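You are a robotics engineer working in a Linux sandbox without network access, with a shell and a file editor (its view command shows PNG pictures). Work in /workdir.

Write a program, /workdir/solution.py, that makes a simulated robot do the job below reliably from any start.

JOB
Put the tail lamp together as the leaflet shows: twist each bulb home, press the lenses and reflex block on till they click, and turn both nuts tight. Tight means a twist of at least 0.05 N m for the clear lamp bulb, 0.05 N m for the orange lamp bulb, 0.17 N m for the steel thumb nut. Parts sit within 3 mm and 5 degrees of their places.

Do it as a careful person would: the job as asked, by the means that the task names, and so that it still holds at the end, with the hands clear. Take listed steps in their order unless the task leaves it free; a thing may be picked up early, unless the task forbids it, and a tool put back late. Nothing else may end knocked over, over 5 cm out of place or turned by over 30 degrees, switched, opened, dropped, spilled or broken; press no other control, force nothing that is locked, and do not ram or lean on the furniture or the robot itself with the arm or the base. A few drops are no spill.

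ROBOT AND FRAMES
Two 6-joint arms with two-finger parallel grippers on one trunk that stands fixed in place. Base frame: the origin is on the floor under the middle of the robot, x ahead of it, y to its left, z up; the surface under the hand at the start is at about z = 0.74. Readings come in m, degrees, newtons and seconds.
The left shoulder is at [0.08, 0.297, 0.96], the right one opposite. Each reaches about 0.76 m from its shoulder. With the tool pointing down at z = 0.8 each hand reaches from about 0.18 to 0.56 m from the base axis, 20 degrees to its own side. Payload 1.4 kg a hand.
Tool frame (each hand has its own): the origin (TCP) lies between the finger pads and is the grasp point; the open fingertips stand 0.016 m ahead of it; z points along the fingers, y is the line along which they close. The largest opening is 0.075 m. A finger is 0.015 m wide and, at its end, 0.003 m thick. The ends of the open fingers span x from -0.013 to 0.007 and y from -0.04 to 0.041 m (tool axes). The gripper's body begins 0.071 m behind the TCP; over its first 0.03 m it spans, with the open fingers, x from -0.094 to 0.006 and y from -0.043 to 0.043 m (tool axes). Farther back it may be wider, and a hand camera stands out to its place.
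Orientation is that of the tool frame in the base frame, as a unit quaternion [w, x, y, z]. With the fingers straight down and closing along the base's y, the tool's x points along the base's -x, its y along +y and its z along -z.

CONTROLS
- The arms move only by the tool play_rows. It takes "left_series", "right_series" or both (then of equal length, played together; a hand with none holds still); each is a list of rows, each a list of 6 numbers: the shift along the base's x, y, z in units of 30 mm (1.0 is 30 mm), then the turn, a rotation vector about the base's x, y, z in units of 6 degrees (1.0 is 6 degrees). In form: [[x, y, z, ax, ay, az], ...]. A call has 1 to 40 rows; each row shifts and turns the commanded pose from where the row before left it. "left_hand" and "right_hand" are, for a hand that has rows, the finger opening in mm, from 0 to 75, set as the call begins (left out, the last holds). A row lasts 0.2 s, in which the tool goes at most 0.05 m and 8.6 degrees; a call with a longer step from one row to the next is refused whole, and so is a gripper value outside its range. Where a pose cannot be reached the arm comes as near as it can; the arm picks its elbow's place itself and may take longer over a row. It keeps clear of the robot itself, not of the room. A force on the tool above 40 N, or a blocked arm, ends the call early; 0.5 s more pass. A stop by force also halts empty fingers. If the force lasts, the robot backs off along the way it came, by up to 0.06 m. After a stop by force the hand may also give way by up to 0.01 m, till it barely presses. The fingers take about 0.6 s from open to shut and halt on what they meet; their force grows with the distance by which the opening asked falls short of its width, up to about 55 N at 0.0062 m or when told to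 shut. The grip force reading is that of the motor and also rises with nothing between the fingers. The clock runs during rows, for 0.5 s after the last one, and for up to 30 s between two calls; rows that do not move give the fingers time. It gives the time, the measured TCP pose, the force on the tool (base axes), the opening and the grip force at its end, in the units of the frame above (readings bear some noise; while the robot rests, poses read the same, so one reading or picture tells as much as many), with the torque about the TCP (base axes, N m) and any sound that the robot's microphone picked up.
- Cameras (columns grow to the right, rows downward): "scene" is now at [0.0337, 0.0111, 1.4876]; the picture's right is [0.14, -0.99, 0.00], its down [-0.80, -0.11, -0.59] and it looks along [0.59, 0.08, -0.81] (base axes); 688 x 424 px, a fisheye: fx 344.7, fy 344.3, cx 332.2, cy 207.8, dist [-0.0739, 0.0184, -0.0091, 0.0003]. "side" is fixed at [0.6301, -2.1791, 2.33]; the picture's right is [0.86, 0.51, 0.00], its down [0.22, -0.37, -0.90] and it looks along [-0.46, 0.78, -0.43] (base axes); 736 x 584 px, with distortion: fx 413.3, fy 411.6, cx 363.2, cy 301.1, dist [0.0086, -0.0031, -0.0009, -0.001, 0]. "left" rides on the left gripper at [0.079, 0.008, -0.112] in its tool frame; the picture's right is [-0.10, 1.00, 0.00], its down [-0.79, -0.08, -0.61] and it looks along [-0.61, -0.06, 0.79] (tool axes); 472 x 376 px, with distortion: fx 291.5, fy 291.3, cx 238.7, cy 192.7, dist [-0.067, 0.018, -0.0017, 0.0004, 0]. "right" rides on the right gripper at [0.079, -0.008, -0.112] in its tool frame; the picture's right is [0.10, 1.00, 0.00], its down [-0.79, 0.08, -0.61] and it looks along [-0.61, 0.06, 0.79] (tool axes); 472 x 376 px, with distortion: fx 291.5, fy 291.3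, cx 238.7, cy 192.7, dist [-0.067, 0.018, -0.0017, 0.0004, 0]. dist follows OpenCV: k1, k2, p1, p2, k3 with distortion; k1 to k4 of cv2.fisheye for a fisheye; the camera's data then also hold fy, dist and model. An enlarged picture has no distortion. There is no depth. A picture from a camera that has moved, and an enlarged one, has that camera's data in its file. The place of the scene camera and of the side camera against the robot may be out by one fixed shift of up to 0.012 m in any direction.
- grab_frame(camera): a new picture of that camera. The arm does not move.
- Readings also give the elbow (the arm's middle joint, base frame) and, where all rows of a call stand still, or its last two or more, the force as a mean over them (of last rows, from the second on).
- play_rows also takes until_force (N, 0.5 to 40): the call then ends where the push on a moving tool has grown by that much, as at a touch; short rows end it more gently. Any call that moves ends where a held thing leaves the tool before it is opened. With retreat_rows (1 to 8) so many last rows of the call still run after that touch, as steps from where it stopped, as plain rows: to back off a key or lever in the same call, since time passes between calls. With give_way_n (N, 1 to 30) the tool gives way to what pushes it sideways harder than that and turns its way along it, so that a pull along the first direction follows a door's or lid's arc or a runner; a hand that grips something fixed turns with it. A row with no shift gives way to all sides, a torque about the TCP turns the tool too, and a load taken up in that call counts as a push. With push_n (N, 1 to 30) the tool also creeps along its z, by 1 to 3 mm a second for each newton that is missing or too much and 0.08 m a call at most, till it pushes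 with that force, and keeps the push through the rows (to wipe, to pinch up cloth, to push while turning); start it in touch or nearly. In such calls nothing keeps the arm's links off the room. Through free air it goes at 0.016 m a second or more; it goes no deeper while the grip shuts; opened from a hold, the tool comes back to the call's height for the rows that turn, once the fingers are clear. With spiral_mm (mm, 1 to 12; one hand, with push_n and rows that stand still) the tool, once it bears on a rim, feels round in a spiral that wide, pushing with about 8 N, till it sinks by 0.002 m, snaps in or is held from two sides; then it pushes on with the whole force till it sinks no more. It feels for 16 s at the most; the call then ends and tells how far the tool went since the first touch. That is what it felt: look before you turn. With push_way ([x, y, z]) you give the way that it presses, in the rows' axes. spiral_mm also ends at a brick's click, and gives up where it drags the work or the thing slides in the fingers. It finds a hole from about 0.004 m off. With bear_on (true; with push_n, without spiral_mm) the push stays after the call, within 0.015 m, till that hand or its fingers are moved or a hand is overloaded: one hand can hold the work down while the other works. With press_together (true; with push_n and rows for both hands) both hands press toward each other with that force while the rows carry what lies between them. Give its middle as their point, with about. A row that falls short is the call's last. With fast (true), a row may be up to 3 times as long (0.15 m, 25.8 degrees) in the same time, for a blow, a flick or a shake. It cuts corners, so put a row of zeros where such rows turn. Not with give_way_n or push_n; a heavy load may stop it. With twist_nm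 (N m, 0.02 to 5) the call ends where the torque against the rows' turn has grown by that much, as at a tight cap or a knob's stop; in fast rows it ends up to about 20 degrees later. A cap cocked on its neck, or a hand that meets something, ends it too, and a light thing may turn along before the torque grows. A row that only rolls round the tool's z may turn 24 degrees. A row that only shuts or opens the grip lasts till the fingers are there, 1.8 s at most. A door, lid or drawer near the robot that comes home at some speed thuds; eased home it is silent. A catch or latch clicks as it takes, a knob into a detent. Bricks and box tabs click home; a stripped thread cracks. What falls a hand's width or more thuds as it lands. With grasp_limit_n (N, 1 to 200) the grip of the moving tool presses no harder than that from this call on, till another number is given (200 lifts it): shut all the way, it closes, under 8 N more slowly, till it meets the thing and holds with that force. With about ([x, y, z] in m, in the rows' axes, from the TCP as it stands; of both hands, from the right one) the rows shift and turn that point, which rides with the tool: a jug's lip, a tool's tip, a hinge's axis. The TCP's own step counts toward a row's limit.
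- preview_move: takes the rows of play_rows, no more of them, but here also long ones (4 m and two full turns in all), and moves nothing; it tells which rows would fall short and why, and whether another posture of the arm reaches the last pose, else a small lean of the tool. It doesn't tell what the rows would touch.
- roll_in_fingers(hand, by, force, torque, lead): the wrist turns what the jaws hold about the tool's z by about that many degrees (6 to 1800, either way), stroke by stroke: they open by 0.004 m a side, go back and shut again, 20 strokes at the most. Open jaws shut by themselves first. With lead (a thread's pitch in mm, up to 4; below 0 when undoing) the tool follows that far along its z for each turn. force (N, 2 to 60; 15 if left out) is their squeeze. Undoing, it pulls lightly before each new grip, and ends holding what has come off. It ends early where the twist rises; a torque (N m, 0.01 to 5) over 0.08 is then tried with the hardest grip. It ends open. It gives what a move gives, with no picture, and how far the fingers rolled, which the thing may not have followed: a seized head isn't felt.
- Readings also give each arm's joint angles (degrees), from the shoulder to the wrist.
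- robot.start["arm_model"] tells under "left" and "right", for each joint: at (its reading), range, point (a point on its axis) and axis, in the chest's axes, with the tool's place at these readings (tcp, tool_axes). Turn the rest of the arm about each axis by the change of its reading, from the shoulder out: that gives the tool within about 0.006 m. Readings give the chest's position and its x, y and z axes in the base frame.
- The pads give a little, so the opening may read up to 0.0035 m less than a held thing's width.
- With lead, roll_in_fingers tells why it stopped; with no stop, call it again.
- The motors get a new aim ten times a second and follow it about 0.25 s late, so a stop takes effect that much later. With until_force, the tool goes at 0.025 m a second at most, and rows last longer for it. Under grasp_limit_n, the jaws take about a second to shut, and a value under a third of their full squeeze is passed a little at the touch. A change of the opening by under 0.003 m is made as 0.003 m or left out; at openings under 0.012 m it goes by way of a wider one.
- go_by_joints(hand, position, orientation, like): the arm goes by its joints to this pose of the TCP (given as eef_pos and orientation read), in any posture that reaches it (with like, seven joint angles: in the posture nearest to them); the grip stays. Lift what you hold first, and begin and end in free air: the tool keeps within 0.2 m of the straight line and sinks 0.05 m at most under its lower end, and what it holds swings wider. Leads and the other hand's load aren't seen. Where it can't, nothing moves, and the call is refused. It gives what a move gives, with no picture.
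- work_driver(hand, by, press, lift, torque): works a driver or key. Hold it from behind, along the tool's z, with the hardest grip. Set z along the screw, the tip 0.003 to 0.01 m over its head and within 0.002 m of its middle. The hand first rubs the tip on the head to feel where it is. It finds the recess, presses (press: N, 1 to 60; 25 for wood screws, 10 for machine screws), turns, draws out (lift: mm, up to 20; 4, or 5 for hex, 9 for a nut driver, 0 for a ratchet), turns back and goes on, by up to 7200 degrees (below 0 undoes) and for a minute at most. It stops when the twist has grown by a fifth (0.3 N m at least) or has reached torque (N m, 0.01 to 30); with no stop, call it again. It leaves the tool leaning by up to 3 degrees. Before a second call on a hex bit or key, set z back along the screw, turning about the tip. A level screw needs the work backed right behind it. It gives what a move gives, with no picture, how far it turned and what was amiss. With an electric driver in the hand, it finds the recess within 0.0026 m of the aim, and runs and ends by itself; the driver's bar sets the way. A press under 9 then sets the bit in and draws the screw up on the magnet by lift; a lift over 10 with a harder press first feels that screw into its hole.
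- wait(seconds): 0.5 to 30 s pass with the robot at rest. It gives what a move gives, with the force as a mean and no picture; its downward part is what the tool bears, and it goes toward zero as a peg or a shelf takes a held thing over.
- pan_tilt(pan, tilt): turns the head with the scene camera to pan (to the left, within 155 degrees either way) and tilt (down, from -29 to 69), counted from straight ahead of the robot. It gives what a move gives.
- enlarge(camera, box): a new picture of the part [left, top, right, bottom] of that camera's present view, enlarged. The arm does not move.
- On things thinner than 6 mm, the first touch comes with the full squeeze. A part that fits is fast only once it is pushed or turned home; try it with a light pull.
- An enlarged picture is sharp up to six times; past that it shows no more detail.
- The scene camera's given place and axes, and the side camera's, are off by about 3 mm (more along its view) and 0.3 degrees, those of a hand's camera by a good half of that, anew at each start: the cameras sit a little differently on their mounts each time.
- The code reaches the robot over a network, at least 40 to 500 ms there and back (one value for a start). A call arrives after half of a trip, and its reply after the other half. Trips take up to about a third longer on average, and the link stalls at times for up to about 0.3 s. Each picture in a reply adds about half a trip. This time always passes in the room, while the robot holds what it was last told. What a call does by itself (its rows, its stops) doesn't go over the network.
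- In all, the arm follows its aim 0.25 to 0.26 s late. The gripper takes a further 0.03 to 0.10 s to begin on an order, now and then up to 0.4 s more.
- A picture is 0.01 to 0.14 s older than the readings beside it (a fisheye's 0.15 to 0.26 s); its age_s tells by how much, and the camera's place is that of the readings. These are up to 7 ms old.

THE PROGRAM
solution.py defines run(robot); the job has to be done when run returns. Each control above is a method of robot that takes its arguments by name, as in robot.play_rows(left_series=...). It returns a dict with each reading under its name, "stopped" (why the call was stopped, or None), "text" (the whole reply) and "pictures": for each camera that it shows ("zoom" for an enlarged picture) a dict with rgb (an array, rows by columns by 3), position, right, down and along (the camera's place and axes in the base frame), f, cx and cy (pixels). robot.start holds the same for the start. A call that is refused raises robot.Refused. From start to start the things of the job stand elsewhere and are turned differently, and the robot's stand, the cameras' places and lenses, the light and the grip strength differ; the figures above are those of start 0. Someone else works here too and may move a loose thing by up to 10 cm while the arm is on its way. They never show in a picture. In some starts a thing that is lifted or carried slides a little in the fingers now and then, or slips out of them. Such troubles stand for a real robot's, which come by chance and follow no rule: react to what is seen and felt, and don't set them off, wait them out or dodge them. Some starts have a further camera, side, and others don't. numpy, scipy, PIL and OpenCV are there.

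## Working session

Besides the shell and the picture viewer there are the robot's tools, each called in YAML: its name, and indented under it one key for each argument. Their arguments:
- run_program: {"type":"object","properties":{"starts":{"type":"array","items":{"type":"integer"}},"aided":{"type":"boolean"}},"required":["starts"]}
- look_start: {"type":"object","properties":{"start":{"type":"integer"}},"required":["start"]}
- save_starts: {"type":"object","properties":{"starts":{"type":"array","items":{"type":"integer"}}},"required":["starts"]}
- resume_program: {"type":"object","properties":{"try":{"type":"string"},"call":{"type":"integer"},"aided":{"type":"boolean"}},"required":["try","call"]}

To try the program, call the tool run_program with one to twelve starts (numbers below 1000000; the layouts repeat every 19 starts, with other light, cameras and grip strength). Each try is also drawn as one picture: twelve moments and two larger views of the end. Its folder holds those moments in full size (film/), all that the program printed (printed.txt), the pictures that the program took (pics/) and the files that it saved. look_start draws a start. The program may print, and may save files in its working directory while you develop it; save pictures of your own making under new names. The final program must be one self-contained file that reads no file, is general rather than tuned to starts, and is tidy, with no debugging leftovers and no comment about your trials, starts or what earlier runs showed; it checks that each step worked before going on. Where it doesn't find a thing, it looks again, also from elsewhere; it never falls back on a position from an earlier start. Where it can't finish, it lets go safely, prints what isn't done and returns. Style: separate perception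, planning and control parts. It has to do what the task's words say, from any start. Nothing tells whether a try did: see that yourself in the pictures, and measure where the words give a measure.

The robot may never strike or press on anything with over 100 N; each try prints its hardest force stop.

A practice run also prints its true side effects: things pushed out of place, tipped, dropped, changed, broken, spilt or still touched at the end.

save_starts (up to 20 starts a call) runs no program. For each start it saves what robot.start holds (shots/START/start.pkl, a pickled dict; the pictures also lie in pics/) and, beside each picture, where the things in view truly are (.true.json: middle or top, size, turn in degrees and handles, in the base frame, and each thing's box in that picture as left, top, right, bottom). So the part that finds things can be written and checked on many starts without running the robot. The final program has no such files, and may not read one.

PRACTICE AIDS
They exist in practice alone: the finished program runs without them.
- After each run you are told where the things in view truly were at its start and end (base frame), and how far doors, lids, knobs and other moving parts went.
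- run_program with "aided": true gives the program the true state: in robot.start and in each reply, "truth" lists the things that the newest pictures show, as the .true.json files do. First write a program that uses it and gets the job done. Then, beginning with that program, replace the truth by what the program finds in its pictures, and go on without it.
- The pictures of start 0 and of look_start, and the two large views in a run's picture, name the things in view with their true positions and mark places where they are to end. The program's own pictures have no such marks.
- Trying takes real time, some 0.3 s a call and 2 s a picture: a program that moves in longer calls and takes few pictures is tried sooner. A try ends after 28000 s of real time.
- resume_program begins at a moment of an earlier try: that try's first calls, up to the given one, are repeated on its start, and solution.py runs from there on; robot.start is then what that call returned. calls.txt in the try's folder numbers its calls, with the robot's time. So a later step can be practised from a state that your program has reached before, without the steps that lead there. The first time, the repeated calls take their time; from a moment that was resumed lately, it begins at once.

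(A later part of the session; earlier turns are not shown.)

run_program:
  starts: [300020,600001,600002,600003,600004,600005,600006,600007,600008,600009,600010,600012]
  aided: true

```text
start 300020: the program ran to its end; ended at 2541 s after 1630 calls; force stops 0; side effects: none; picture: runs/056_start300020/film.png
truly, at the start (base frame, m): lamp back plate middle [0.58, -0.018, 0.758], turned -46.0 degrees; lamp reflector middle [0.351, 0.163, 0.751], turned 50.0 degrees; lamp reflector middle [0.186, 0.153, 0.751], turned 134.0 degrees; lamp reflector middle [0.295, 0.253, 0.751], turned -20.0 degrees; lamp reflector middle [0.351, -0.039, 0.751], turned 31.0 degrees; lamp rim middle [0.618, 0.085, 0.746], turned -45.0 degrees; clear lamp bulb middle [0.562, -0.29, 0.75], turned -75.0 degrees; orange lamp bulb middle [0.291, 0.086, 0.751], turned -146.0 degrees; clear lamp bulb middle [0.413, -0.074, 0.751], turned 127.0 degrees; clear lamp bulb middle [0.305, 0.018, 0.751], turned 163.0 degrees; red lens middle [0.791, -0.149, 0.769], turned 13.0 degrees; orange lens middle [0.631, -0.239, 0.769], turned 152.0 degrees; clear lens middle [0.538, -0.184, 0.769], turned 152.0 degrees; red lens middle [0.743, -0.278, 0.769], turned -120.0 degrees; red reflex block middle [0.72, -0.383, 0.753], turned 46.0 degrees; steel thumb nut middle [0.433, 0.263, 0.748], turned -34.0 degrees
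truly, at the end (base frame, m): lamp back plate middle [0.413, 0.142, 0.758], turned -55.0 degrees; lamp reflector middle [0.385, 0.181, 0.769], turned 53.0 degrees; lamp reflector middle [0.46, 0.077, 0.769], turned -10.0 degrees; lamp reflector middle [0.348, 0.234, 0.769], turned -26.0 degrees; lamp reflector middle [0.423, 0.129, 0.769], turned 52.0 degrees; lamp rim middle [0.413, 0.142, 0.758], turned -55.0 degrees; clear lamp bulb middle [0.349, 0.234, 0.782], turned 5.0 degrees; orange lamp bulb middle [0.386, 0.181, 0.782], turned 137.0 degrees; clear lamp bulb middle [0.459, 0.077, 0.782], turned -136.0 degrees; clear lamp bulb middle [0.423, 0.129, 0.782], turned 165.0 degrees; red lens middle [0.459, 0.077, 0.781], turned 35.0 degrees; orange lens middle [0.386, 0.181, 0.781], turned -145.0 degrees; clear lens middle [0.423, 0.129, 0.781], turned -145.0 degrees; red lens middle [0.349, 0.234, 0.781], turned -55.0 degrees; red reflex block middle [0.487, 0.038, 0.765], turned 125.0 degrees; steel thumb nut middle [0.317, 0.28, 0.772], turned 17.0 degrees
Mishap: the lens is out of the right hand's reach.
Mishap: the fingers do not get to the lens.
Mishap: something is in the left hand's way.

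start 600001: the program ran to its end; ended at 2064 s after 1426 calls; force stops 0; side effects: none; picture: runs/056_start600001/film.png
truly, at the start (base frame, m): lamp back plate middle [0.54, 0.065, 0.758], turned -90.0 degrees; lamp reflector middle [0.374, 0.387, 0.751], turned -94.0 degrees; lamp reflector middle [0.382, 0.281, 0.751], turned 2.0 degrees; lamp reflector middle [0.58, 0.351, 0.751], turned 130.0 degrees; lamp reflector middle [0.343, 0.119, 0.751], turned -39.0 degrees; lamp rim middle [0.659, 0.056, 0.746], turned -82.0 degrees; clear lamp bulb middle [0.438, -0.174, 0.751], turned -147.0 degrees; orange lamp bulb middle [0.38, 0.033, 0.751], turned -90.0 degrees; clear lamp bulb middle [0.69, 0.289, 0.751], turned 56.0 degrees; clear lamp bulb middle [0.452, 0.425, 0.751], turned 146.0 degrees; red lens middle [0.418, -0.258, 0.769], turned 64.0 degrees; orange lens middle [0.538, -0.288, 0.769], turned 67.0 degrees; clear lens middle [0.522, -0.169, 0.769], turned 79.0 degrees; red lens middle [0.648, -0.198, 0.769], turned -168.0 degrees; red reflex block middle [0.389, -0.07, 0.753], turned -144.0 degrees; steel thumb nut middle [0.512, 0.292, 0.748], turned -28.0 degrees
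truly, at the end (base frame, m): lamp back plate middle [0.536, 0.07, 0.758], turned -92.0 degrees; lamp reflector middle [0.535, 0.054, 0.769], turned -137.0 degrees; lamp reflector middle [0.537, 0.118, 0.769], turned -30.0 degrees; lamp reflector middle [0.533, -0.01, 0.769], turned 78.0 degrees; lamp reflector middle [0.539, 0.181, 0.769], turned -19.0 degrees; lamp rim middle [0.536, 0.07, 0.758], turned -92.0 degrees; orange lamp bulb middle [0.537, 0.118, 0.782], turned 5.0 degrees; clear lamp bulb middle [0.533, -0.01, 0.782], turned 173.0 degrees; clear lamp bulb middle [0.535, 0.054, 0.782], turned 158.0 degrees; red lens middle [0.533, -0.01, 0.781], turned 178.0 degrees; orange lens middle [0.537, 0.118, 0.781], turned 88.0 degrees; clear lens middle [0.535, 0.054, 0.781], turned 88.0 degrees; red lens middle [0.539, 0.182, 0.781], turned 178.0 degrees; red reflex block middle [0.531, -0.057, 0.765], turned -92.0 degrees; steel thumb nut middle [0.541, 0.238, 0.772], turned -52.0 degrees; steel thumb nut middle [0.53, -0.098, 0.772], turned 54.0 degrees
Mishap: the reflector does not show where it should be.
Mishap: no part for the left nut is in sight and in reach.
Mishap: no part for the left nut is in sight and in reach.
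Mishap: no part for the left nut is in sight and in reach.

start 600002: the program ran to its end; ended at 2194 s after 1321 calls; force stops 0; side effects: none; picture: runs/056_start600002/film.png
truly, at the start (base frame, m): lamp back plate middle [0.532, -0.021, 0.758], turned -90.0 degrees; lamp reflector middle [0.373, 0.093, 0.751], turned -57.0 degrees; lamp reflector middle [0.419, 0.292, 0.751], turned 114.0 degrees; lamp reflector middle [0.672, 0.253, 0.751], turned 114.0 degrees; lamp reflector middle [0.687, 0.399, 0.751], turned 96.0 degrees; lamp rim middle [0.638, 0.011, 0.746], turned -93.0 degrees; clear lamp bulb middle [0.451, -0.212, 0.751], turned 155.0 degrees; orange lamp bulb middle [0.371, -0.205, 0.751], turned -162.0 degrees; clear lamp bulb middle [0.376, 0.198, 0.751], turned -174.0 degrees; clear lamp bulb middle [0.503, 0.285, 0.751], turned -98.0 degrees; red lens middle [0.604, -0.344, 0.769], turned -19.0 degrees; orange lens middle [0.456, -0.29, 0.769], turned -86.0 degrees; clear lens middle [0.446, -0.416, 0.769], turned 56.0 degrees; red lens middle [0.659, -0.254, 0.769], turned 102.0 degrees; red reflex block middle [0.402, -0.092, 0.753], turned 118.0 degrees; steel thumb nut middle [0.538, 0.224, 0.748], turned -67.0 degrees
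truly, at the end (base frame, m): lamp back plate middle [0.523, -0.016, 0.758], turned -94.0 degrees; lamp reflector middle [0.531, 0.095, 0.769], turned -43.0 degrees; lamp reflector middle [0.526, 0.032, 0.769], turned 90.0 degrees; lamp reflector middle [0.521, -0.032, 0.769], turned 60.0 degrees; lamp rim middle [0.524, -0.016, 0.758], turned -94.0 degrees; clear lamp bulb middle [0.522, -0.032, 0.782], turned 28.0 degrees; clear lamp bulb middle [0.531, 0.096, 0.782], turned 0.0 degrees; red lens middle [0.517, -0.096, 0.781], turned 86.0 degrees; orange lens middle [0.527, 0.032, 0.781], turned -4.0 degrees; clear lens middle [0.522, -0.032, 0.781], turned 86.0 degrees; red lens middle [0.531, 0.096, 0.781], turned -94.0 degrees; red reflex block middle [0.514, -0.143, 0.765], turned 86.0 degrees; steel thumb nut middle [0.511, -0.184, 0.772], turned -149.0 degrees; steel thumb nut middle [0.536, 0.151, 0.772], turned -110.0 degrees
Mishap: a nut nearby may have been moved.
Mishap: the nut does not show where it should be.
Mishap: the nut does not show where it should be.
Mishap: the nut does not show where it should be.

start 600003: the program ran to its end; ended at 1732 s after 1230 calls; force stops 0; side effects: none; picture: runs/056_start600003/film.png
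truly, at the start (base frame, m): lamp back plate middle [0.545, -0.119, 0.758], turned -89.0 degrees; lamp reflector middle [0.657, 0.176, 0.751], turned 0.0 degrees; lamp reflector middle [0.389, 0.147, 0.751], turned 49.0 degrees; lamp reflector middle [0.58, 0.21, 0.751], turned 64.0 degrees; lamp reflector middle [0.44, 0.242, 0.751], turned 97.0 degrees; lamp rim middle [0.643, -0.134, 0.746], turned -90.0 degrees; clear lamp bulb middle [0.358, -0.284, 0.751], turned -131.0 degrees; orange lamp bulb middle [0.469, -0.085, 0.751], turned 128.0 degrees; clear lamp bulb middle [0.353, -0.066, 0.751], turned -142.0 degrees; clear lamp bulb middle [0.371, -0.15, 0.751], turned -65.0 degrees; red lens middle [0.504, -0.399, 0.769], turned -27.0 degrees; orange lens middle [0.445, -0.227, 0.769], turned -151.0 degrees; clear lens middle [0.41, -0.424, 0.769], turned 116.0 degrees; red lens middle [0.602, -0.416, 0.769], turned -174.0 degrees; red reflex block middle [0.438, -0.319, 0.753], turned 60.0 degrees; steel thumb nut middle [0.572, 0.322, 0.748], turned -30.0 degrees
truly, at the end (base frame, m): lamp back plate middle [0.524, -0.11, 0.758], turned -95.0 degrees; lamp reflector middle [0.522, -0.126, 0.769], turned -51.0 degrees; lamp reflector middle [0.516, -0.19, 0.769], turned 81.0 degrees; lamp reflector middle [0.528, -0.063, 0.769], turned 20.0 degrees; lamp reflector middle [0.534, 0.001, 0.769], turned 71.0 degrees; lamp rim middle [0.524, -0.111, 0.758], turned -95.0 degrees; orange lamp bulb middle [0.528, -0.063, 0.782], turned 51.0 degrees; clear lamp bulb middle [0.535, 0.001, 0.782], turned 0.0 degrees; clear lamp bulb middle [0.516, -0.19, 0.782], turned -178.0 degrees; red lens middle [0.516, -0.19, 0.781], turned 84.0 degrees; orange lens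 middle [0.528, -0.063, 0.781], turned -96.0 degrees; clear lens middle [0.522, -0.126, 0.781], turned -96.0 degrees; red lens middle [0.535, 0.001, 0.781], turned -96.0 degrees; red reflex block middle [0.512, -0.237, 0.765], turned 85.0 degrees; steel thumb nut middle [0.54, 0.057, 0.772], turned -142.0 degrees; steel thumb nut middle [0.508, -0.278, 0.772], turned 88.0 degrees

start 600004: the program ran to its end; ended at 2252 s after 1502 calls; force stops 0; side effects: none; picture: runs/056_start600004/film.png
truly, at the start (base frame, m): lamp back plate middle [0.589, -0.036, 0.758], turned -91.0 degrees; lamp reflector middle [0.498, 0.299, 0.751], turned 47.0 degrees; lamp reflector middle [0.497, 0.165, 0.751], turned -77.0 degrees; lamp reflector middle [0.648, 0.296, 0.751], turned -92.0 degrees; lamp reflector middle [0.43, 0.055, 0.751], turned -60.0 degrees; lamp rim middle [0.705, -0.023, 0.746], turned -88.0 degrees; clear lamp bulb middle [0.428, -0.274, 0.751], turned 161.0 degrees; orange lamp bulb middle [0.732, -0.259, 0.751], turned 72.0 degrees; clear lamp bulb middle [0.395, -0.132, 0.751], turned -164.0 degrees; clear lamp bulb middle [0.401, -0.05, 0.751], turned 157.0 degrees; red lens middle [0.549, -0.42, 0.769], turned -120.0 degrees; orange lens middle [0.546, -0.321, 0.769], turned -172.0 degrees; clear lens middle [0.431, -0.498, 0.769], turned 44.0 degrees; red lens middle [0.685, -0.35, 0.769], turned -59.0 degrees; red reflex block middle [0.487, -0.158, 0.753], turned -147.0 degrees; steel thumb nut middle [0.568, 0.366, 0.748], turned 123.0 degrees
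truly, at the end (base frame, m): lamp back plate middle [0.542, -0.049, 0.758], turned -98.0 degrees; lamp reflector middle [0.549, -0.002, 0.769], turned -132.0 degrees; lamp reflector middle [0.54, -0.065, 0.769], turned -150.0 degrees; lamp reflector middle [0.531, -0.128, 0.769], turned -89.0 degrees; lamp rim middle [0.543, -0.049, 0.758], turned -98.0 degrees; red lens middle [0.531, -0.128, 0.781], turned -8.0 degrees; orange lens middle [0.549, -0.001, 0.781], turned -98.0 degrees; clear lens middle [0.54, -0.065, 0.781], turned -98.0 degrees; red lens middle [0.558, 0.062, 0.781], turned -98.0 degrees; red reflex block middle [0.524, -0.174, 0.765], turned -98.0 degrees; steel thumb nut middle [0.566, 0.118, 0.772], turned 16.0 degrees; steel thumb nut middle [0.518, -0.215, 0.772], turned -87.0 degrees
Mishap: the reflector does not show where it should be.
Mishap: no part for the reflex block is in sight and in reach.
Mishap: no part for the reflex block is in sight and in reach.
Mishap: no part for the reflex block is in sight and in reach.

start 600005: the program ran to its end; ended at 1866 s after 1277 calls; force stops 0; side effects: none; picture: runs/056_start600005/film.png
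truly, at the start (base frame, m): lamp back plate middle [0.536, 0.027, 0.758], turned -93.0 degrees; lamp reflector middle [0.389, 0.268, 0.751], turned 94.0 degrees; lamp reflector middle [0.539, 0.358, 0.751], turned -110.0 degrees; lamp reflector middle [0.407, 0.446, 0.751], turned 51.0 degrees; lamp reflector middle [0.631, 0.369, 0.751], turned -127.0 degrees; lamp rim middle [0.656, 0.047, 0.746], turned -93.0 degrees; clear lamp bulb middle [0.443, -0.043, 0.751], turned 88.0 degrees; orange lamp bulb middle [0.48, 0.077, 0.751], turned -12.0 degrees; clear lamp bulb middle [0.358, -0.163, 0.751], turned -137.0 degrees; clear lamp bulb middle [0.584, 0.27, 0.751], turned -86.0 degrees; red lens middle [0.522, -0.318, 0.769], turned 42.0 degrees; orange lens middle [0.447, -0.216, 0.769], turned 152.0 degrees; clear lens middle [0.417, -0.305, 0.769], turned -9.0 degrees; red lens middle [0.667, -0.356, 0.769], turned 104.0 degrees; red reflex block middle [0.556, -0.214, 0.753], turned 139.0 degrees; steel thumb nut middle [0.473, 0.459, 0.748], turned 40.0 degrees
truly, at the end (base frame, m): lamp back plate middle [0.531, 0.032, 0.758], turned -95.0 degrees; lamp reflector middle [0.535, 0.08, 0.769], turned 58.0 degrees; lamp reflector middle [0.529, 0.016, 0.769], turned -167.0 degrees; lamp reflector middle [0.541, 0.143, 0.769], turned 5.0 degrees; lamp reflector middle [0.524, -0.048, 0.769], turned 180.0 degrees; lamp rim middle [0.531, 0.032, 0.758], turned -96.0 degrees; clear lamp bulb middle [0.524, -0.047, 0.782], turned -146.0 degrees; orange lamp bulb middle [0.536, 0.08, 0.782], turned 114.0 degrees; clear lamp bulb middle [0.53, 0.017, 0.782], turned 120.0 degrees; red lens middle [0.524, -0.047, 0.781], turned 84.0 degrees; orange lens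 middle [0.536, 0.08, 0.781], turned 84.0 degrees; clear lens middle [0.53, 0.017, 0.781], turned -6.0 degrees; red lens middle [0.542, 0.144, 0.781], turned 85.0 degrees; red reflex block middle [0.519, -0.094, 0.765], turned -95.0 degrees; steel thumb nut middle [0.515, -0.135, 0.772], turned -42.0 degrees; steel thumb nut middle [0.547, 0.2, 0.772], turned 131.0 degrees
Mishap: the fingers missed the lens.

start 600006: the program ran to its end; ended at 1860 s after 1305 calls; force stops 0; side effects: none; picture: runs/056_start600006/film.png
truly, at the start (base frame, m): lamp back plate middle [0.543, 0.058, 0.758], turned -92.0 degrees; lamp reflector middle [0.423, 0.367, 0.751], turned -100.0 degrees; lamp reflector middle [0.374, 0.24, 0.751], turned -98.0 degrees; lamp reflector middle [0.566, 0.383, 0.751], turned 176.0 degrees; lamp reflector middle [0.668, 0.443, 0.751], turned -16.0 degrees; lamp rim middle [0.677, 0.058, 0.746], turned -97.0 degrees; clear lamp bulb middle [0.679, 0.315, 0.751], turned 139.0 degrees; orange lamp bulb middle [0.454, 0.238, 0.751], turned -90.0 degrees; clear lamp bulb middle [0.43, -0.03, 0.751], turned 146.0 degrees; clear lamp bulb middle [0.368, 0.153, 0.751], turned 162.0 degrees; red lens middle [0.627, -0.278, 0.769], turned -115.0 degrees; orange lens middle [0.46, -0.183, 0.769], turned -96.0 degrees; clear lens middle [0.436, -0.315, 0.769], turned 92.0 degrees; red lens middle [0.645, -0.407, 0.769], turned 4.0 degrees; red reflex block middle [0.431, -0.105, 0.753], turned 106.0 degrees; steel thumb nut middle [0.6, 0.299, 0.748], turned -37.0 degrees
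truly, at the end (base frame, m): lamp back plate middle [0.535, 0.066, 0.758], turned -99.0 degrees; lamp reflector middle [0.542, 0.114, 0.769], turned -147.0 degrees; lamp reflector middle [0.551, 0.177, 0.769], turned -106.0 degrees; lamp reflector middle [0.532, 0.05, 0.769], turned 128.0 degrees; lamp reflector middle [0.523, -0.013, 0.769], turned -93.0 degrees; lamp rim middle [0.534, 0.066, 0.758], turned -98.0 degrees; orange lamp bulb middle [0.542, 0.114, 0.782], turned 138.0 degrees; red lens middle [0.523, -0.013, 0.781], turned -9.0 degrees; orange lens middle [0.542, 0.114, 0.781], turned 171.0 degrees; clear lens middle [0.533, 0.051, 0.781], turned 81.0 degrees; red lens middle [0.552, 0.177, 0.781], turned 81.0 degrees; red reflex block middle [0.516, -0.059, 0.765], turned 82.0 degrees; steel thumb nut middle [0.51, -0.1, 0.772], turned -99.0 degrees
Mishap: the BACK lens does not sit as it should.

start 600007: the program ran to its end; ended at 1892 s after 1282 calls; force stops 0; side effects: none; picture: runs/056_start600007/film.png
truly, at the start (base frame, m): lamp back plate middle [0.535, -0.05, 0.758], turned -90.0 degrees; lamp reflector middle [0.374, 0.003, 0.751], turned -5.0 degrees; lamp reflector middle [0.468, 0.242, 0.751], turned 72.0 degrees; lamp reflector middle [0.333, 0.129, 0.751], turned 46.0 degrees; lamp reflector middle [0.413, 0.32, 0.751], turned 18.0 degrees; lamp rim middle [0.649, -0.001, 0.746], turned 89.0 degrees; clear lamp bulb middle [0.346, -0.179, 0.751], turned -22.0 degrees; orange lamp bulb middle [0.448, -0.132, 0.751], turned -94.0 degrees; clear lamp bulb middle [0.383, -0.149, 0.751], turned -144.0 degrees; clear lamp bulb middle [0.407, 0.141, 0.751], turned -151.0 degrees; red lens middle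 [0.412, -0.325, 0.769], turned 17.0 degrees; orange lens middle [0.677, -0.322, 0.769], turned -1.0 degrees; clear lens middle [0.503, -0.285, 0.769], turned 100.0 degrees; red lens middle [0.616, -0.45, 0.769], turned 11.0 degrees; red reflex block middle [0.441, -0.209, 0.753], turned -99.0 degrees; steel thumb nut middle [0.385, 0.389, 0.748], turned -72.0 degrees
truly, at the end (base frame, m): lamp back plate middle [0.518, -0.042, 0.758], turned -97.0 degrees; lamp reflector middle [0.509, -0.122, 0.769], turned -39.0 degrees; lamp reflector middle [0.524, 0.005, 0.769], turned 35.0 degrees; lamp reflector middle [0.516, -0.058, 0.769], turned 31.0 degrees; lamp reflector middle [0.531, 0.069, 0.769], turned -20.0 degrees; lamp rim middle [0.518, -0.043, 0.758], turned -97.0 degrees; clear lamp bulb middle [0.532, 0.069, 0.782], turned 15.0 degrees; orange lamp bulb middle [0.524, 0.006, 0.782], turned 32.0 degrees; clear lamp bulb middle [0.509, -0.122, 0.782], turned 108.0 degrees; clear lamp bulb middle [0.516, -0.058, 0.782], turned 60.0 degrees; red lens middle [0.509, -0.122, 0.781], turned 83.0 degrees; orange lens middle [0.524, 0.006, 0.781], turned 83.0 degrees; clear lens middle [0.516, -0.058, 0.781], turned 173.0 degrees; red lens middle [0.532, 0.069, 0.781], turned -7.0 degrees; red reflex block middle [0.503, -0.168, 0.765], turned -97.0 degrees; steel thumb nut middle [0.538, 0.125, 0.772], turned 28.0 degrees

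start 600008: the program ran to its end; ended at 2069 s after 1323 calls; force stops 0; side effects: none; picture: runs/056_start600008/film.png
truly, at the start (base frame, m): lamp back plate middle [0.519, 0.019, 0.758], turned -95.0 degrees; lamp reflector middle [0.424, 0.372, 0.751], turned -3.0 degrees; lamp reflector middle [0.364, 0.071, 0.751], turned -22.0 degrees; lamp reflector middle [0.54, 0.361, 0.751], turned 33.0 degrees; lamp reflector middle [0.358, 0.194, 0.751], turned 82.0 degrees; lamp rim middle [0.658, 0.008, 0.746], turned -87.0 degrees; clear lamp bulb middle [0.51, 0.25, 0.751], turned -32.0 degrees; orange lamp bulb middle [0.374, -0.319, 0.751], turned -114.0 degrees; clear lamp bulb middle [0.366, -0.242, 0.751], turned -153.0 degrees; clear lamp bulb middle [0.389, -0.078, 0.751], turned 174.0 degrees; red lens middle [0.473, -0.245, 0.769], turned -46.0 degrees; orange lens middle [0.574, -0.231, 0.769], turned 8.0 degrees; clear lens middle [0.492, -0.37, 0.769], turned 70.0 degrees; red lens middle [0.675, -0.319, 0.769], turned -170.0 degrees; red reflex block middle [0.378, -0.456, 0.753], turned -163.0 degrees; steel thumb nut middle [0.691, 0.282, 0.748], turned 176.0 degrees
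truly, at the end (base frame, m): lamp back plate middle [0.514, 0.022, 0.758], turned -97.0 degrees; lamp reflector middle [0.52, 0.069, 0.769], turned -88.0 degrees; lamp reflector middle [0.504, -0.058, 0.769], turned -47.0 degrees; lamp reflector middle [0.512, 0.006, 0.769], turned 0.0 degrees; lamp reflector middle [0.529, 0.133, 0.769], turned 85.0 degrees; lamp rim middle [0.514, 0.021, 0.758], turned -97.0 degrees; clear lamp bulb middle [0.529, 0.133, 0.782], turned 22.0 degrees; clear lamp bulb middle [0.512, 0.006, 0.782], turned 93.0 degrees; red lens middle [0.504, -0.057, 0.781], turned -7.0 degrees; orange lens middle [0.52, 0.07, 0.781], turned -98.0 degrees; clear lens middle [0.512, 0.006, 0.781], turned 83.0 degrees; red lens middle [0.529, 0.133, 0.781], turned -7.0 degrees; red reflex block middle [0.498, -0.104, 0.765], turned -98.0 degrees; steel thumb nut middle [0.493, -0.145, 0.772], turned 119.0 degrees; steel thumb nut middle [0.536, 0.189, 0.772], turned 132.0 degrees
Mishap: the reflector does not show where it should be.

start 600009: the program ran to its end; ended at 2130 s after 1265 calls; force stops 0; side effects: none; picture: runs/056_start600009/film.png
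truly, at the start (base frame, m): lamp back plate middle [0.592, -0.05, 0.758], turned -91.0 degrees; lamp reflector middle [0.569, 0.211, 0.751], turned -16.0 degrees; lamp reflector middle [0.427, -0.092, 0.751], turned -161.0 degrees; lamp reflector middle [0.451, 0.338, 0.751], turned 26.0 degrees; lamp reflector middle [0.408, 0.032, 0.751], turned -172.0 degrees; lamp rim middle [0.727, -0.067, 0.746], turned -87.0 degrees; clear lamp bulb middle [0.445, -0.316, 0.751], turned 177.0 degrees; orange lamp bulb middle [0.498, 0.22, 0.751], turned 129.0 degrees; clear lamp bulb middle [0.676, 0.17, 0.751], turned -22.0 degrees; clear lamp bulb middle [0.498, 0.13, 0.751], turned 150.0 degrees; red lens middle [0.577, -0.498, 0.769], turned -38.0 degrees; orange lens middle [0.468, -0.43, 0.769], turned 16.0 degrees; clear lens middle [0.565, -0.316, 0.769], turned -92.0 degrees; red lens middle [0.447, -0.204, 0.769], turned -69.0 degrees; red reflex block middle [0.641, -0.314, 0.753], turned -9.0 degrees; steel thumb nut middle [0.434, 0.116, 0.748], turned 98.0 degrees
truly, at the end (base frame, m): lamp back plate middle [0.553, -0.058, 0.758], turned -105.0 degrees; lamp reflector middle [0.565, -0.011, 0.769], turned -61.0 degrees; lamp reflector middle [0.581, 0.051, 0.769], turned -23.0 degrees; lamp reflector middle [0.549, -0.074, 0.769], turned 165.0 degrees; lamp rim middle [0.553, -0.058, 0.758], turned -105.0 degrees; orange lamp bulb middle [0.565, -0.011, 0.782], turned 150.0 degrees; clear lamp bulb middle [0.533, -0.135, 0.782], turned 63.0 degrees; red lens middle [0.581, 0.051, 0.781], turned -15.0 degrees; orange lens middle [0.565, -0.011, 0.781], turned 75.0 degrees; clear lens middle [0.549, -0.073, 0.781], turned -105.0 degrees; red lens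 middle [0.533, -0.135, 0.781], turned -15.0 degrees; red reflex block middle [0.521, -0.181, 0.765], turned 75.0 degrees; steel thumb nut middle [0.595, 0.105, 0.772], turned -151.0 degrees

start 600010: the program ran to its end; ended at 2254 s after 1416 calls; force stops 0; side effects: none; picture: runs/056_start600010/film.png
truly, at the start (base frame, m): lamp back plate middle [0.597, -0.007, 0.758], turned -87.0 degrees; lamp reflector middle [0.514, 0.426, 0.751], turned -18.0 degrees; lamp reflector middle [0.723, 0.332, 0.751], turned -135.0 degrees; lamp reflector middle [0.567, 0.311, 0.751], turned 59.0 degrees; lamp rim middle [0.7, 0.0, 0.746], turned -90.0 degrees; clear lamp bulb middle [0.428, 0.066, 0.751], turned -160.0 degrees; orange lamp bulb middle [0.459, -0.046, 0.751], turned -122.0 degrees; clear lamp bulb middle [0.44, 0.187, 0.751], turned -65.0 degrees; clear lamp bulb middle [0.444, 0.354, 0.751], turned -34.0 degrees; red lens middle [0.52, -0.311, 0.769], turned 68.0 degrees; orange lens middle [0.488, -0.217, 0.769], turned 122.0 degrees; clear lens middle [0.462, -0.4, 0.769], turned 107.0 degrees; red lens middle [0.638, -0.252, 0.769], turned 38.0 degrees; red reflex block middle [0.489, -0.108, 0.753], turned -52.0 degrees; steel thumb nut middle [0.492, 0.192, 0.748], turned -74.0 degrees; steel thumb nut middle [0.519, 0.043, 0.748], turned -80.0 degrees
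truly, at the end (base frame, m): lamp back plate middle [0.545, -0.014, 0.758], turned -98.0 degrees; lamp reflector middle [0.56, 0.096, 0.769], turned -65.0 degrees; lamp reflector middle [0.535, -0.094, 0.769], turned 168.0 degrees; lamp reflector middle [0.543, -0.03, 0.769], turned 97.0 degrees; lamp reflector middle [0.552, 0.033, 0.769], turned 11.0 degrees; lamp rim middle [0.545, -0.014, 0.758], turned -98.0 degrees; clear lamp bulb middle [0.535, -0.094, 0.782], turned -149.0 degrees; orange lamp bulb middle [0.551, 0.033, 0.782], turned -42.0 degrees; clear lamp bulb middle [0.56, 0.097, 0.782], turned -1.0 degrees; clear lamp bulb middle [0.543, -0.03, 0.782], turned 140.0 degrees; red lens middle [0.535, -0.094, 0.781], turned 172.0 degrees; orange lens middle [0.551, 0.033, 0.781], turned 172.0 degrees; clear lens middle [0.543, -0.03, 0.781], turned 82.0 degrees; red lens middle [0.56, 0.097, 0.781], turned 82.0 degrees; red reflex block middle [0.528, -0.14, 0.765], turned 83.0 degrees; steel thumb nut middle [0.523, -0.181, 0.772], turned -120.0 degrees
Mishap: the nut may have been moved.

start 600012: the program ran to its end; ended at 1789 s after 1104 calls; force stops 0; side effects: none; picture: runs/056_start600012/film.png
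truly, at the start (base frame, m): lamp back plate middle [0.445, -0.255, 0.758], turned -89.0 degrees; lamp reflector middle [0.456, 0.119, 0.751], turned -81.0 degrees; lamp reflector middle [0.272, 0.04, 0.751], turned 76.0 degrees; lamp reflector middle [0.475, 0.013, 0.751], turned 90.0 degrees; lamp reflector middle [0.562, 0.049, 0.751], turned 171.0 degrees; lamp rim middle [0.558, -0.281, 0.746], turned -86.0 degrees; clear lamp bulb middle [0.383, -0.023, 0.751], turned -99.0 degrees; orange lamp bulb middle [0.342, -0.393, 0.751], turned -170.0 degrees; clear lamp bulb middle [0.544, -0.056, 0.751], turned -14.0 degrees; clear lamp bulb middle [0.291, -0.142, 0.751], turned -161.0 degrees; red lens middle [0.346, -0.465, 0.769], turned 5.0 degrees; orange lens middle [0.677, -0.422, 0.769], turned 105.0 degrees; clear lens middle [0.366, -0.613, 0.769], turned 38.0 degrees; red lens middle [0.266, -0.359, 0.769], turned 6.0 degrees; red reflex block middle [0.526, -0.579, 0.753], turned -31.0 degrees; steel thumb nut middle [0.353, 0.169, 0.748], turned -12.0 degrees
truly, at the end (base frame, m): lamp back plate middle [0.435, -0.249, 0.758], turned -95.0 degrees; lamp reflector middle [0.429, -0.33, 0.769], turned -65.0 degrees; lamp reflector middle [0.434, -0.265, 0.769], turned 12.0 degrees; lamp reflector middle [0.439, -0.202, 0.769], turned 76.0 degrees; lamp reflector middle [0.444, -0.138, 0.769], turned 145.0 degrees; lamp rim middle [0.435, -0.249, 0.758], turned -95.0 degrees; clear lamp bulb middle [0.434, -0.265, 0.782], turned 145.0 degrees; clear lamp bulb middle [0.444, -0.138, 0.782], turned 46.0 degrees; red lens middle [0.444, -0.138, 0.781], turned 85.0 degrees; orange lens middle [0.439, -0.202, 0.781], turned 175.0 degrees; clear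 lens middle [0.434, -0.265, 0.781], turned 175.0 degrees; red lens middle [0.429, -0.329, 0.781], turned -95.0 degrees; red reflex block middle [0.425, -0.376, 0.765], turned 85.0 degrees; steel thumb nut middle [0.449, -0.082, 0.772], turned -102.0 degrees; steel thumb nut middle [0.422, -0.417, 0.772], turned 151.0 degrees
```

```bash
cd /workdir; n=$(ls runs | tail -1 | cut -c1-3); echo $n; cp -r src old/src_$n; dev/brief $n | cut -c1-900; grep -h SEEK runs/${n}*/log.txt | cut -c1-330
```

```text
056
== 056_start300020 585 Llen 10>10 m. m.s..s.!p |750 Rlen 65>65t **752 the lens is out of the right hand's reach** F:len F:nut |774 Rlen 65>65t **788 the fingers do not get to the lens** |1075 Lnut -5>-5 m. tw~16 **1258 something is in the left hand's way** F:nut tw~16T END 1630 t=2541 undone 0 real 3032 cpu 233
== 056_start600001 missnut,nut missnut,nut |37 Lref 15>15 m. missnut,nut |75 Lref 20>20 m.s. missnut,nut |117 Lref 25>25 F:ref **119 the reflector does not show where it should be** missnut,nut missnut,nut |138 Lref 25>25 m.s. missnut,nut |180 Lref 35>35 m.s. missnut,nut |222 Lbul 40>-40 m.s. twT missnut,nut |282 Lbul 40>-40 m.s. twT missnut,nut |342 Lbul 40>-40 m. twT missnut,nut |395 Lbul 45>-35 m. twT missnut,nut |457 Rlen 40>40 m. m.s.!p missnut,nut |518 Rlen 45>45t missnut,nut |544 Llen -20>-20 m. m.s.!p missnut,nut |599 Rlen 35>35 m. m.s.!p missnut,nut |654 Rlen 35>35t missnut,nut |683 Llen 35>35 m. m.s.!p missnut,nut |743 Rblo 35>35 m.s.!p missnut,nut |795 Rrim 45>45 m. missnut,nut missnut,nut **848 no part for the left nut is in sight and in reach** missnut,nut missnut,nut **867 no part for the left nut is in sight and in reach** missnut,nut missnut,nut **886 no part for the left
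== 056_start600002 F:nut missnut F:nut missnut |37 Lref 20>20 **39 a nut nearby may have been moved** F:nut missnut F:nut missnut |58 Lref 20>20 m.s. F:nut missnut |102 Lref 25>25 m.s. F:nut missnut |140 Lref 40>40 m.s. F:nut missnut |178 Lref 40>40 m. F:nut missnut |217 Rbul 0>0t F:nut missnut |242 Lbul 40>-40 m.s. twT F:nut missnut |305 Lbul 40>-40 m.s. twT F:nut missnut |367 Lbul -35>45 m.s. twT(414 ["right hand out of reach, approached as) F:nut missnut |425 Rbul -10>-10t F:nut missnut |452 Rbul 40>-40 m.s. twT F:nut missnut |510 Rlen 25>25 m. m.p!p F:nut missnut |564 Rlen 40>40 m. m.s.!p F:nut missnut |616 Rlen 25>25 m. m.s.!p F:nut missnut |673 Rlen 40>40t F:nut missnut |701 Llen -10>-10 m. m.!p F:nut missnut |750 Rblo 35>35 m.s.!p F:nut missnut |805 Rrim 35>35 m.s.. F:nut missnut |865 Lnut 25>25 F:nut **868 the nut does not show where it should be** missnut F:nut missnut |887 Lnut
== 056_start600003 END 1230 t=1732 undone 0 real 2218 cpu 112
== 056_start600004 missblock missblock |37 Rpla 35>35t missblock |66 Rref 25>25 m. missblock |108 Lref 30>30 m.s. missblock |146 Lref 35>35 F:ref **148 the reflector does not show where it should be** missblock missblock |167 Lref 35>35 m.s. missblock |215 Lref 40>40 m.s. missblock |257 Rlen 15>15t missblock |282 Rbul 50>-30k m.s. missblock |325 Rbul 35>35 m.s. twT missblock |385 Rbul 35>-45 m.s. twT missblock |441 Lbul 40>-40 m. twT missblock |497 Rbul 0>0t missblock |526 Rbul 40>-40 m.s. twT missblock |586 Rlen -15>-15 m. m.s.!p missblock |646 Rlen 40>40 m. m.s.!p missblock |706 Rlen 25>25 m.s. m.!p missblock |765 Rlen 55>55 m. m.s.!p missblock missblock **839 no part for the reflex block is in sight and in reach** missblock missblock **858 no part for the reflex block is in sight and in reach** missblock missblock **877 no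 part for the reflex block is in sight and in reach** END 1502 
== 056_start600005 602 Rlen 40>40t **618 the fingers missed the lens** F:len END 1277 t=1866 undone 0 real 2462 cpu 119
== 056_start600006 417 Rlen 40>40 m. m.s. **457 the BACK lens does not sit as it should**p!p |713 Rrim 40>40 m.s..s..s..s. END 1305 t=1860 undone 0 real 2442 cpu 124
== 056_start600007 1092 drag F:nut END 1282 t=1892 undone 0 real 2354 cpu 113
== 056_start600008 108 Lref 20>20 F:ref **110 the reflector does not show where it should be** END 1323 t=2069 undone 0 real 2592 cpu 119
== 056_start600009 50 Rref 20>20 m.s. F:len END 1265 t=2130 undone 0 real 2453 cpu 111
== 056_start600010 1241 Lnut 10>10t **1244 the nut may have been moved** END 1416 t=2254 undone 0 real 2611 cpu 128
== 056_start600012 END 1104 t=1789 undone 0 real 2232 cpu 174
 915  1228   SEEK nut [('nut', array([512.9, 297. , 748. ]), 'T[-221.3  -38.6    8. ] tilt 0 est[-221.4  -41.2    8. ]')]
 952  1459   SEEK nut [('nut', array([464.9, 232.5, 748. ]), 'T far')]
 892  1240   SEEK block [('block', array([ 460.6, -160. ,  753. ]), 'T[110.6 -61.2  13. ] tilt 0 est[111.7 -64.2  13. ]')]
```

```bash
cd /workdir && W=150 dev/lg 056:300020 1236 1290 '.' | tail -32; echo; W=150 dev/lg 056:600005 602 640 '.' | head -22
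```

```text
1237 locate l plate x1 sup 0.78/0.73 n349 [1. 1.1 0.1] [0. 0. -0.1] slide [-0.8 -0.2 0. 0.3] 
1239 locate l plate x1 sup 0.79/0.75 n326 [-0.8 -1.5 0.3] [-0.1 -0.1 -0.2] slide [-0.3 0. 0. 0.1] 
1241 locate l plate x1 sup 0.79/0.75 n344 [0. 1.6 -0.1] [-0. 0. 0.2] slide [-0.1 -0. 0. -0.1] 
1241 close_in -> [2.8 0.5 0.8] [-0. 0.3 -0.]
1244 stroke (False, 76) lag -0.5 op 20.7 [0.03, 0.08, 0.05]
1247 locate l plate x1 sup 0.83/0.79 n333 [1.2 0.7 0.8] [0. 0.2 -0.1] slide [-0.9 -0.2 0. 0.2] 
1249 locate l plate x1 sup 0.82/0.79 n336 [-0.2 0.4 -0.] [0. -0.1 -0.] slide [-0.1 0.2 0. 0.1] 
1251 locate l plate x1 sup 0.81/0.79 n338 [-0.2 0.3 -0.] [0. 0. 0.] slide [-0.1 0.2 0. -0.] 
1251 close_in -> [1.4 0.9 -0.4] [0.3 1.3 0.2]
1254 stroke (False, 76) lag -0.7 op 19.6 [0.01, 0.0, 0.04]
1257 locate l plate x1 sup 0.80/0.76 n317 [1.9 -0.4 0.5] [0.1 0.1 -0.1] slide [-1.2 0.2 0. 0.3] 
1258 close_in -> [-0.2 0.2 -1.7] [-0.3 1.9 0.1]
1258 MISHAP something is in the left hand's way
1271 FORGET grey nut [521.1 352.1 748.]
1271 take_stock calls 10 missing [] head [28.8 -1.6 1480.3] real 2164 cpu 221
1271 TWIST left left nut lean 35 -36..-100
1273 locate l plate x1 sup 0.84/0.82 n296 [0.4 -1.6 -1.3] [-0.2 0. -0.] slide [0.1 0.3 0. 0.2] 
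1275 locate l plate x1 sup 0.80/0.78 n278 [-0.3 -0.8 -0.1] [0.1 0.1 0.] slide [0.1 -0.1 0. -0.3] 
1277 locate l plate x1 sup 0.78/0.76 n272 [0. -0.4 -0.3] [-0.1 -0. -0.1] slide [0.1 0.1 0. 0.1] 
1277 close_in -> [0. -0.3 20.] [-0. 0.5 0.2]
1279 locate l plate x1 sup 0.79/0.78 n230 [-0.4 0.5 1.] [0.1 0.3 -0.1] slide [0.4 -0.4 0. 0.] 
1281 locate l plate x1 sup 0.78/0.73 n236 [0.3 1.5 0.2] [0.1 0.2 0.] slide [0.5 -0.2 0. -0.] 
1281 close_in -> [-0.2 0.6 1.7] [-0.2 0.2 -0.2]
1284 stroke (False, 64) lag -0.0 op 20.7 [-0.01, -0.12, 0.03]
1287 locate l plate x1 sup 0.79/0.77 n238 [1.4 1. 0.2] [-0. 0.1 0.2] slide [0.3 -0.1 0. -0.3] 
1289 locate l plate x1 sup 0.78/0.74 n230 [-0.3 -0.9 0.2] [-0. 0.1 -0.1] slide [0.2 0. 0. 0.] 
1289 close_in -> [-0.5 0.1 -0.3] [-0.2 0.3 -0.2]

602 take_stock calls 2 missing [] head [28.7 -3.1 1480.2] real 873 cpu 88
602 PICK right red lens [667.9 -357.5 768.9] lean 40 > 40 [400. -60.] cost 10.3 q [-7.8 60. 66.7 15.8 13.4 -16.2]
604 locate r lens x5 sup 0.75/0.75 n105 [4.4 -10.2 25.8] [0.4 -0.9 0.1] slide [-1.8 7.7 0. 0.1] 
606 locate r lens x5 sup 0.73/0.74 n154 [-4.6 9.3 -3.7] [-0.6 -0.1 -0.1] slide [0.3 -0.6 0. 0.3] 
608 locate r lens x5 sup 0.71/0.71 n163 [2.1 1.6 2.4] [-0. -0.1 0.2] slide [-0.4 -0.3 0. -3.3] 
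610 locate r lens x5 sup 0.72/0.72 n157 [0.2 2. -1.] [0.1 -0.2 -0.] slide [1.2 -3.4 0. -2.8] 
610 close_in -> [-1.1 3.9 21.] [0.3 0.1 -1.1]
612 locate r lens x5 sup 0.74/0.74 n154 [-7.6 -0.7 -9.7] [0.3 0.4 -0.1] slide [0.4 -0. 0. 0.] 
614 locate r lens x2 sup 0.78/0.78 n156 [-3.3 -5. -4.1] [-0.4 0.3 0.1] slide [0.2 0.2 0. -0.] 
616 locate r lens x5 sup 0.74/0.74 n165 [-2.9 3.9 2.5] [-0. 0.3 0.1] slide [2. -4.4 0. -2.4] 
616 close_in -> [-0.1 3.5 4.] [-0. 0.1 -0.1]
618 MISHAP the fingers missed the lens
631 FORGET red lens [666.5 -351. 768.9]
631 take_stock calls 10 missing [] head [28.7 -3.1 1480.2] real 905 cpu 92
633 take_stock calls 2 missing [] head [28.7 -3.1 1480.2] real 907 cpu 93
633 PICK right red lens [613.8 -373.3 768.9] lean 25 > 25 [400. -60.] cost 9.5 q [-6.9 59.7 62.5 34. -1.8 7.6]
635 locate r lens x1 sup 0.87/0.87 n146 [3. 0.4 -8.] [0.1 0.2 0.] slide [-0.8 0. 0. 0.4] 
637 locate r lens x1 sup 0.94/0.94 n155 [0.3 0.4 -1.3] [0.1 0.7 0.] slide [-0.1 -0.1 0. 0.] 
639 locate r lens x1 sup 0.99/0.99 n153 [-0. 0.2 -0.2] [0.1 0.4 0.] slide [0. -0. 0. -0.1] 
639 close_in -> [-0.9 -0.4 26.3] [-0.1 0.5 0.1]
```

```bash
cd /workdir && ls runs | tail -3 && wc -l src/*.py && ls dev old
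```

```text
056_start600009
056_start600010
056_start600012
   157 src/a_geometry.py
   210 src/b_shapes.py
   161 src/c_parts.py
   216 src/d_vision.py
   254 src/e_survey.py
   216 src/f_bench.py
   415 src/g_plan.py
   248 src/h_arm.py
   248 src/i_eyes.py
   292 src/j_skills.py
   190 src/k_job.py
  2607 total
dev:
armfit.py
aug.py
bias.py
brief
build.py
bundle.py
ch.py
dbg.py
draw.py
drift.py
ds.py
ed.py
fingerfit.py
fit0.py
layouts.py
lg
lib.py
mont.py
montage0.py
off.py
plan_test.py
play.py
plot.py
pshapes.py
pt
reach.py
rect.py
replay.py
rp.py
sc.py
sum.sh
survey_test.py
t.py
z_debug.py

old:
solution_035.py
solution_051.py
src1
src_033
src_035
src_039
src_046
src_047
src_050
src_056
```

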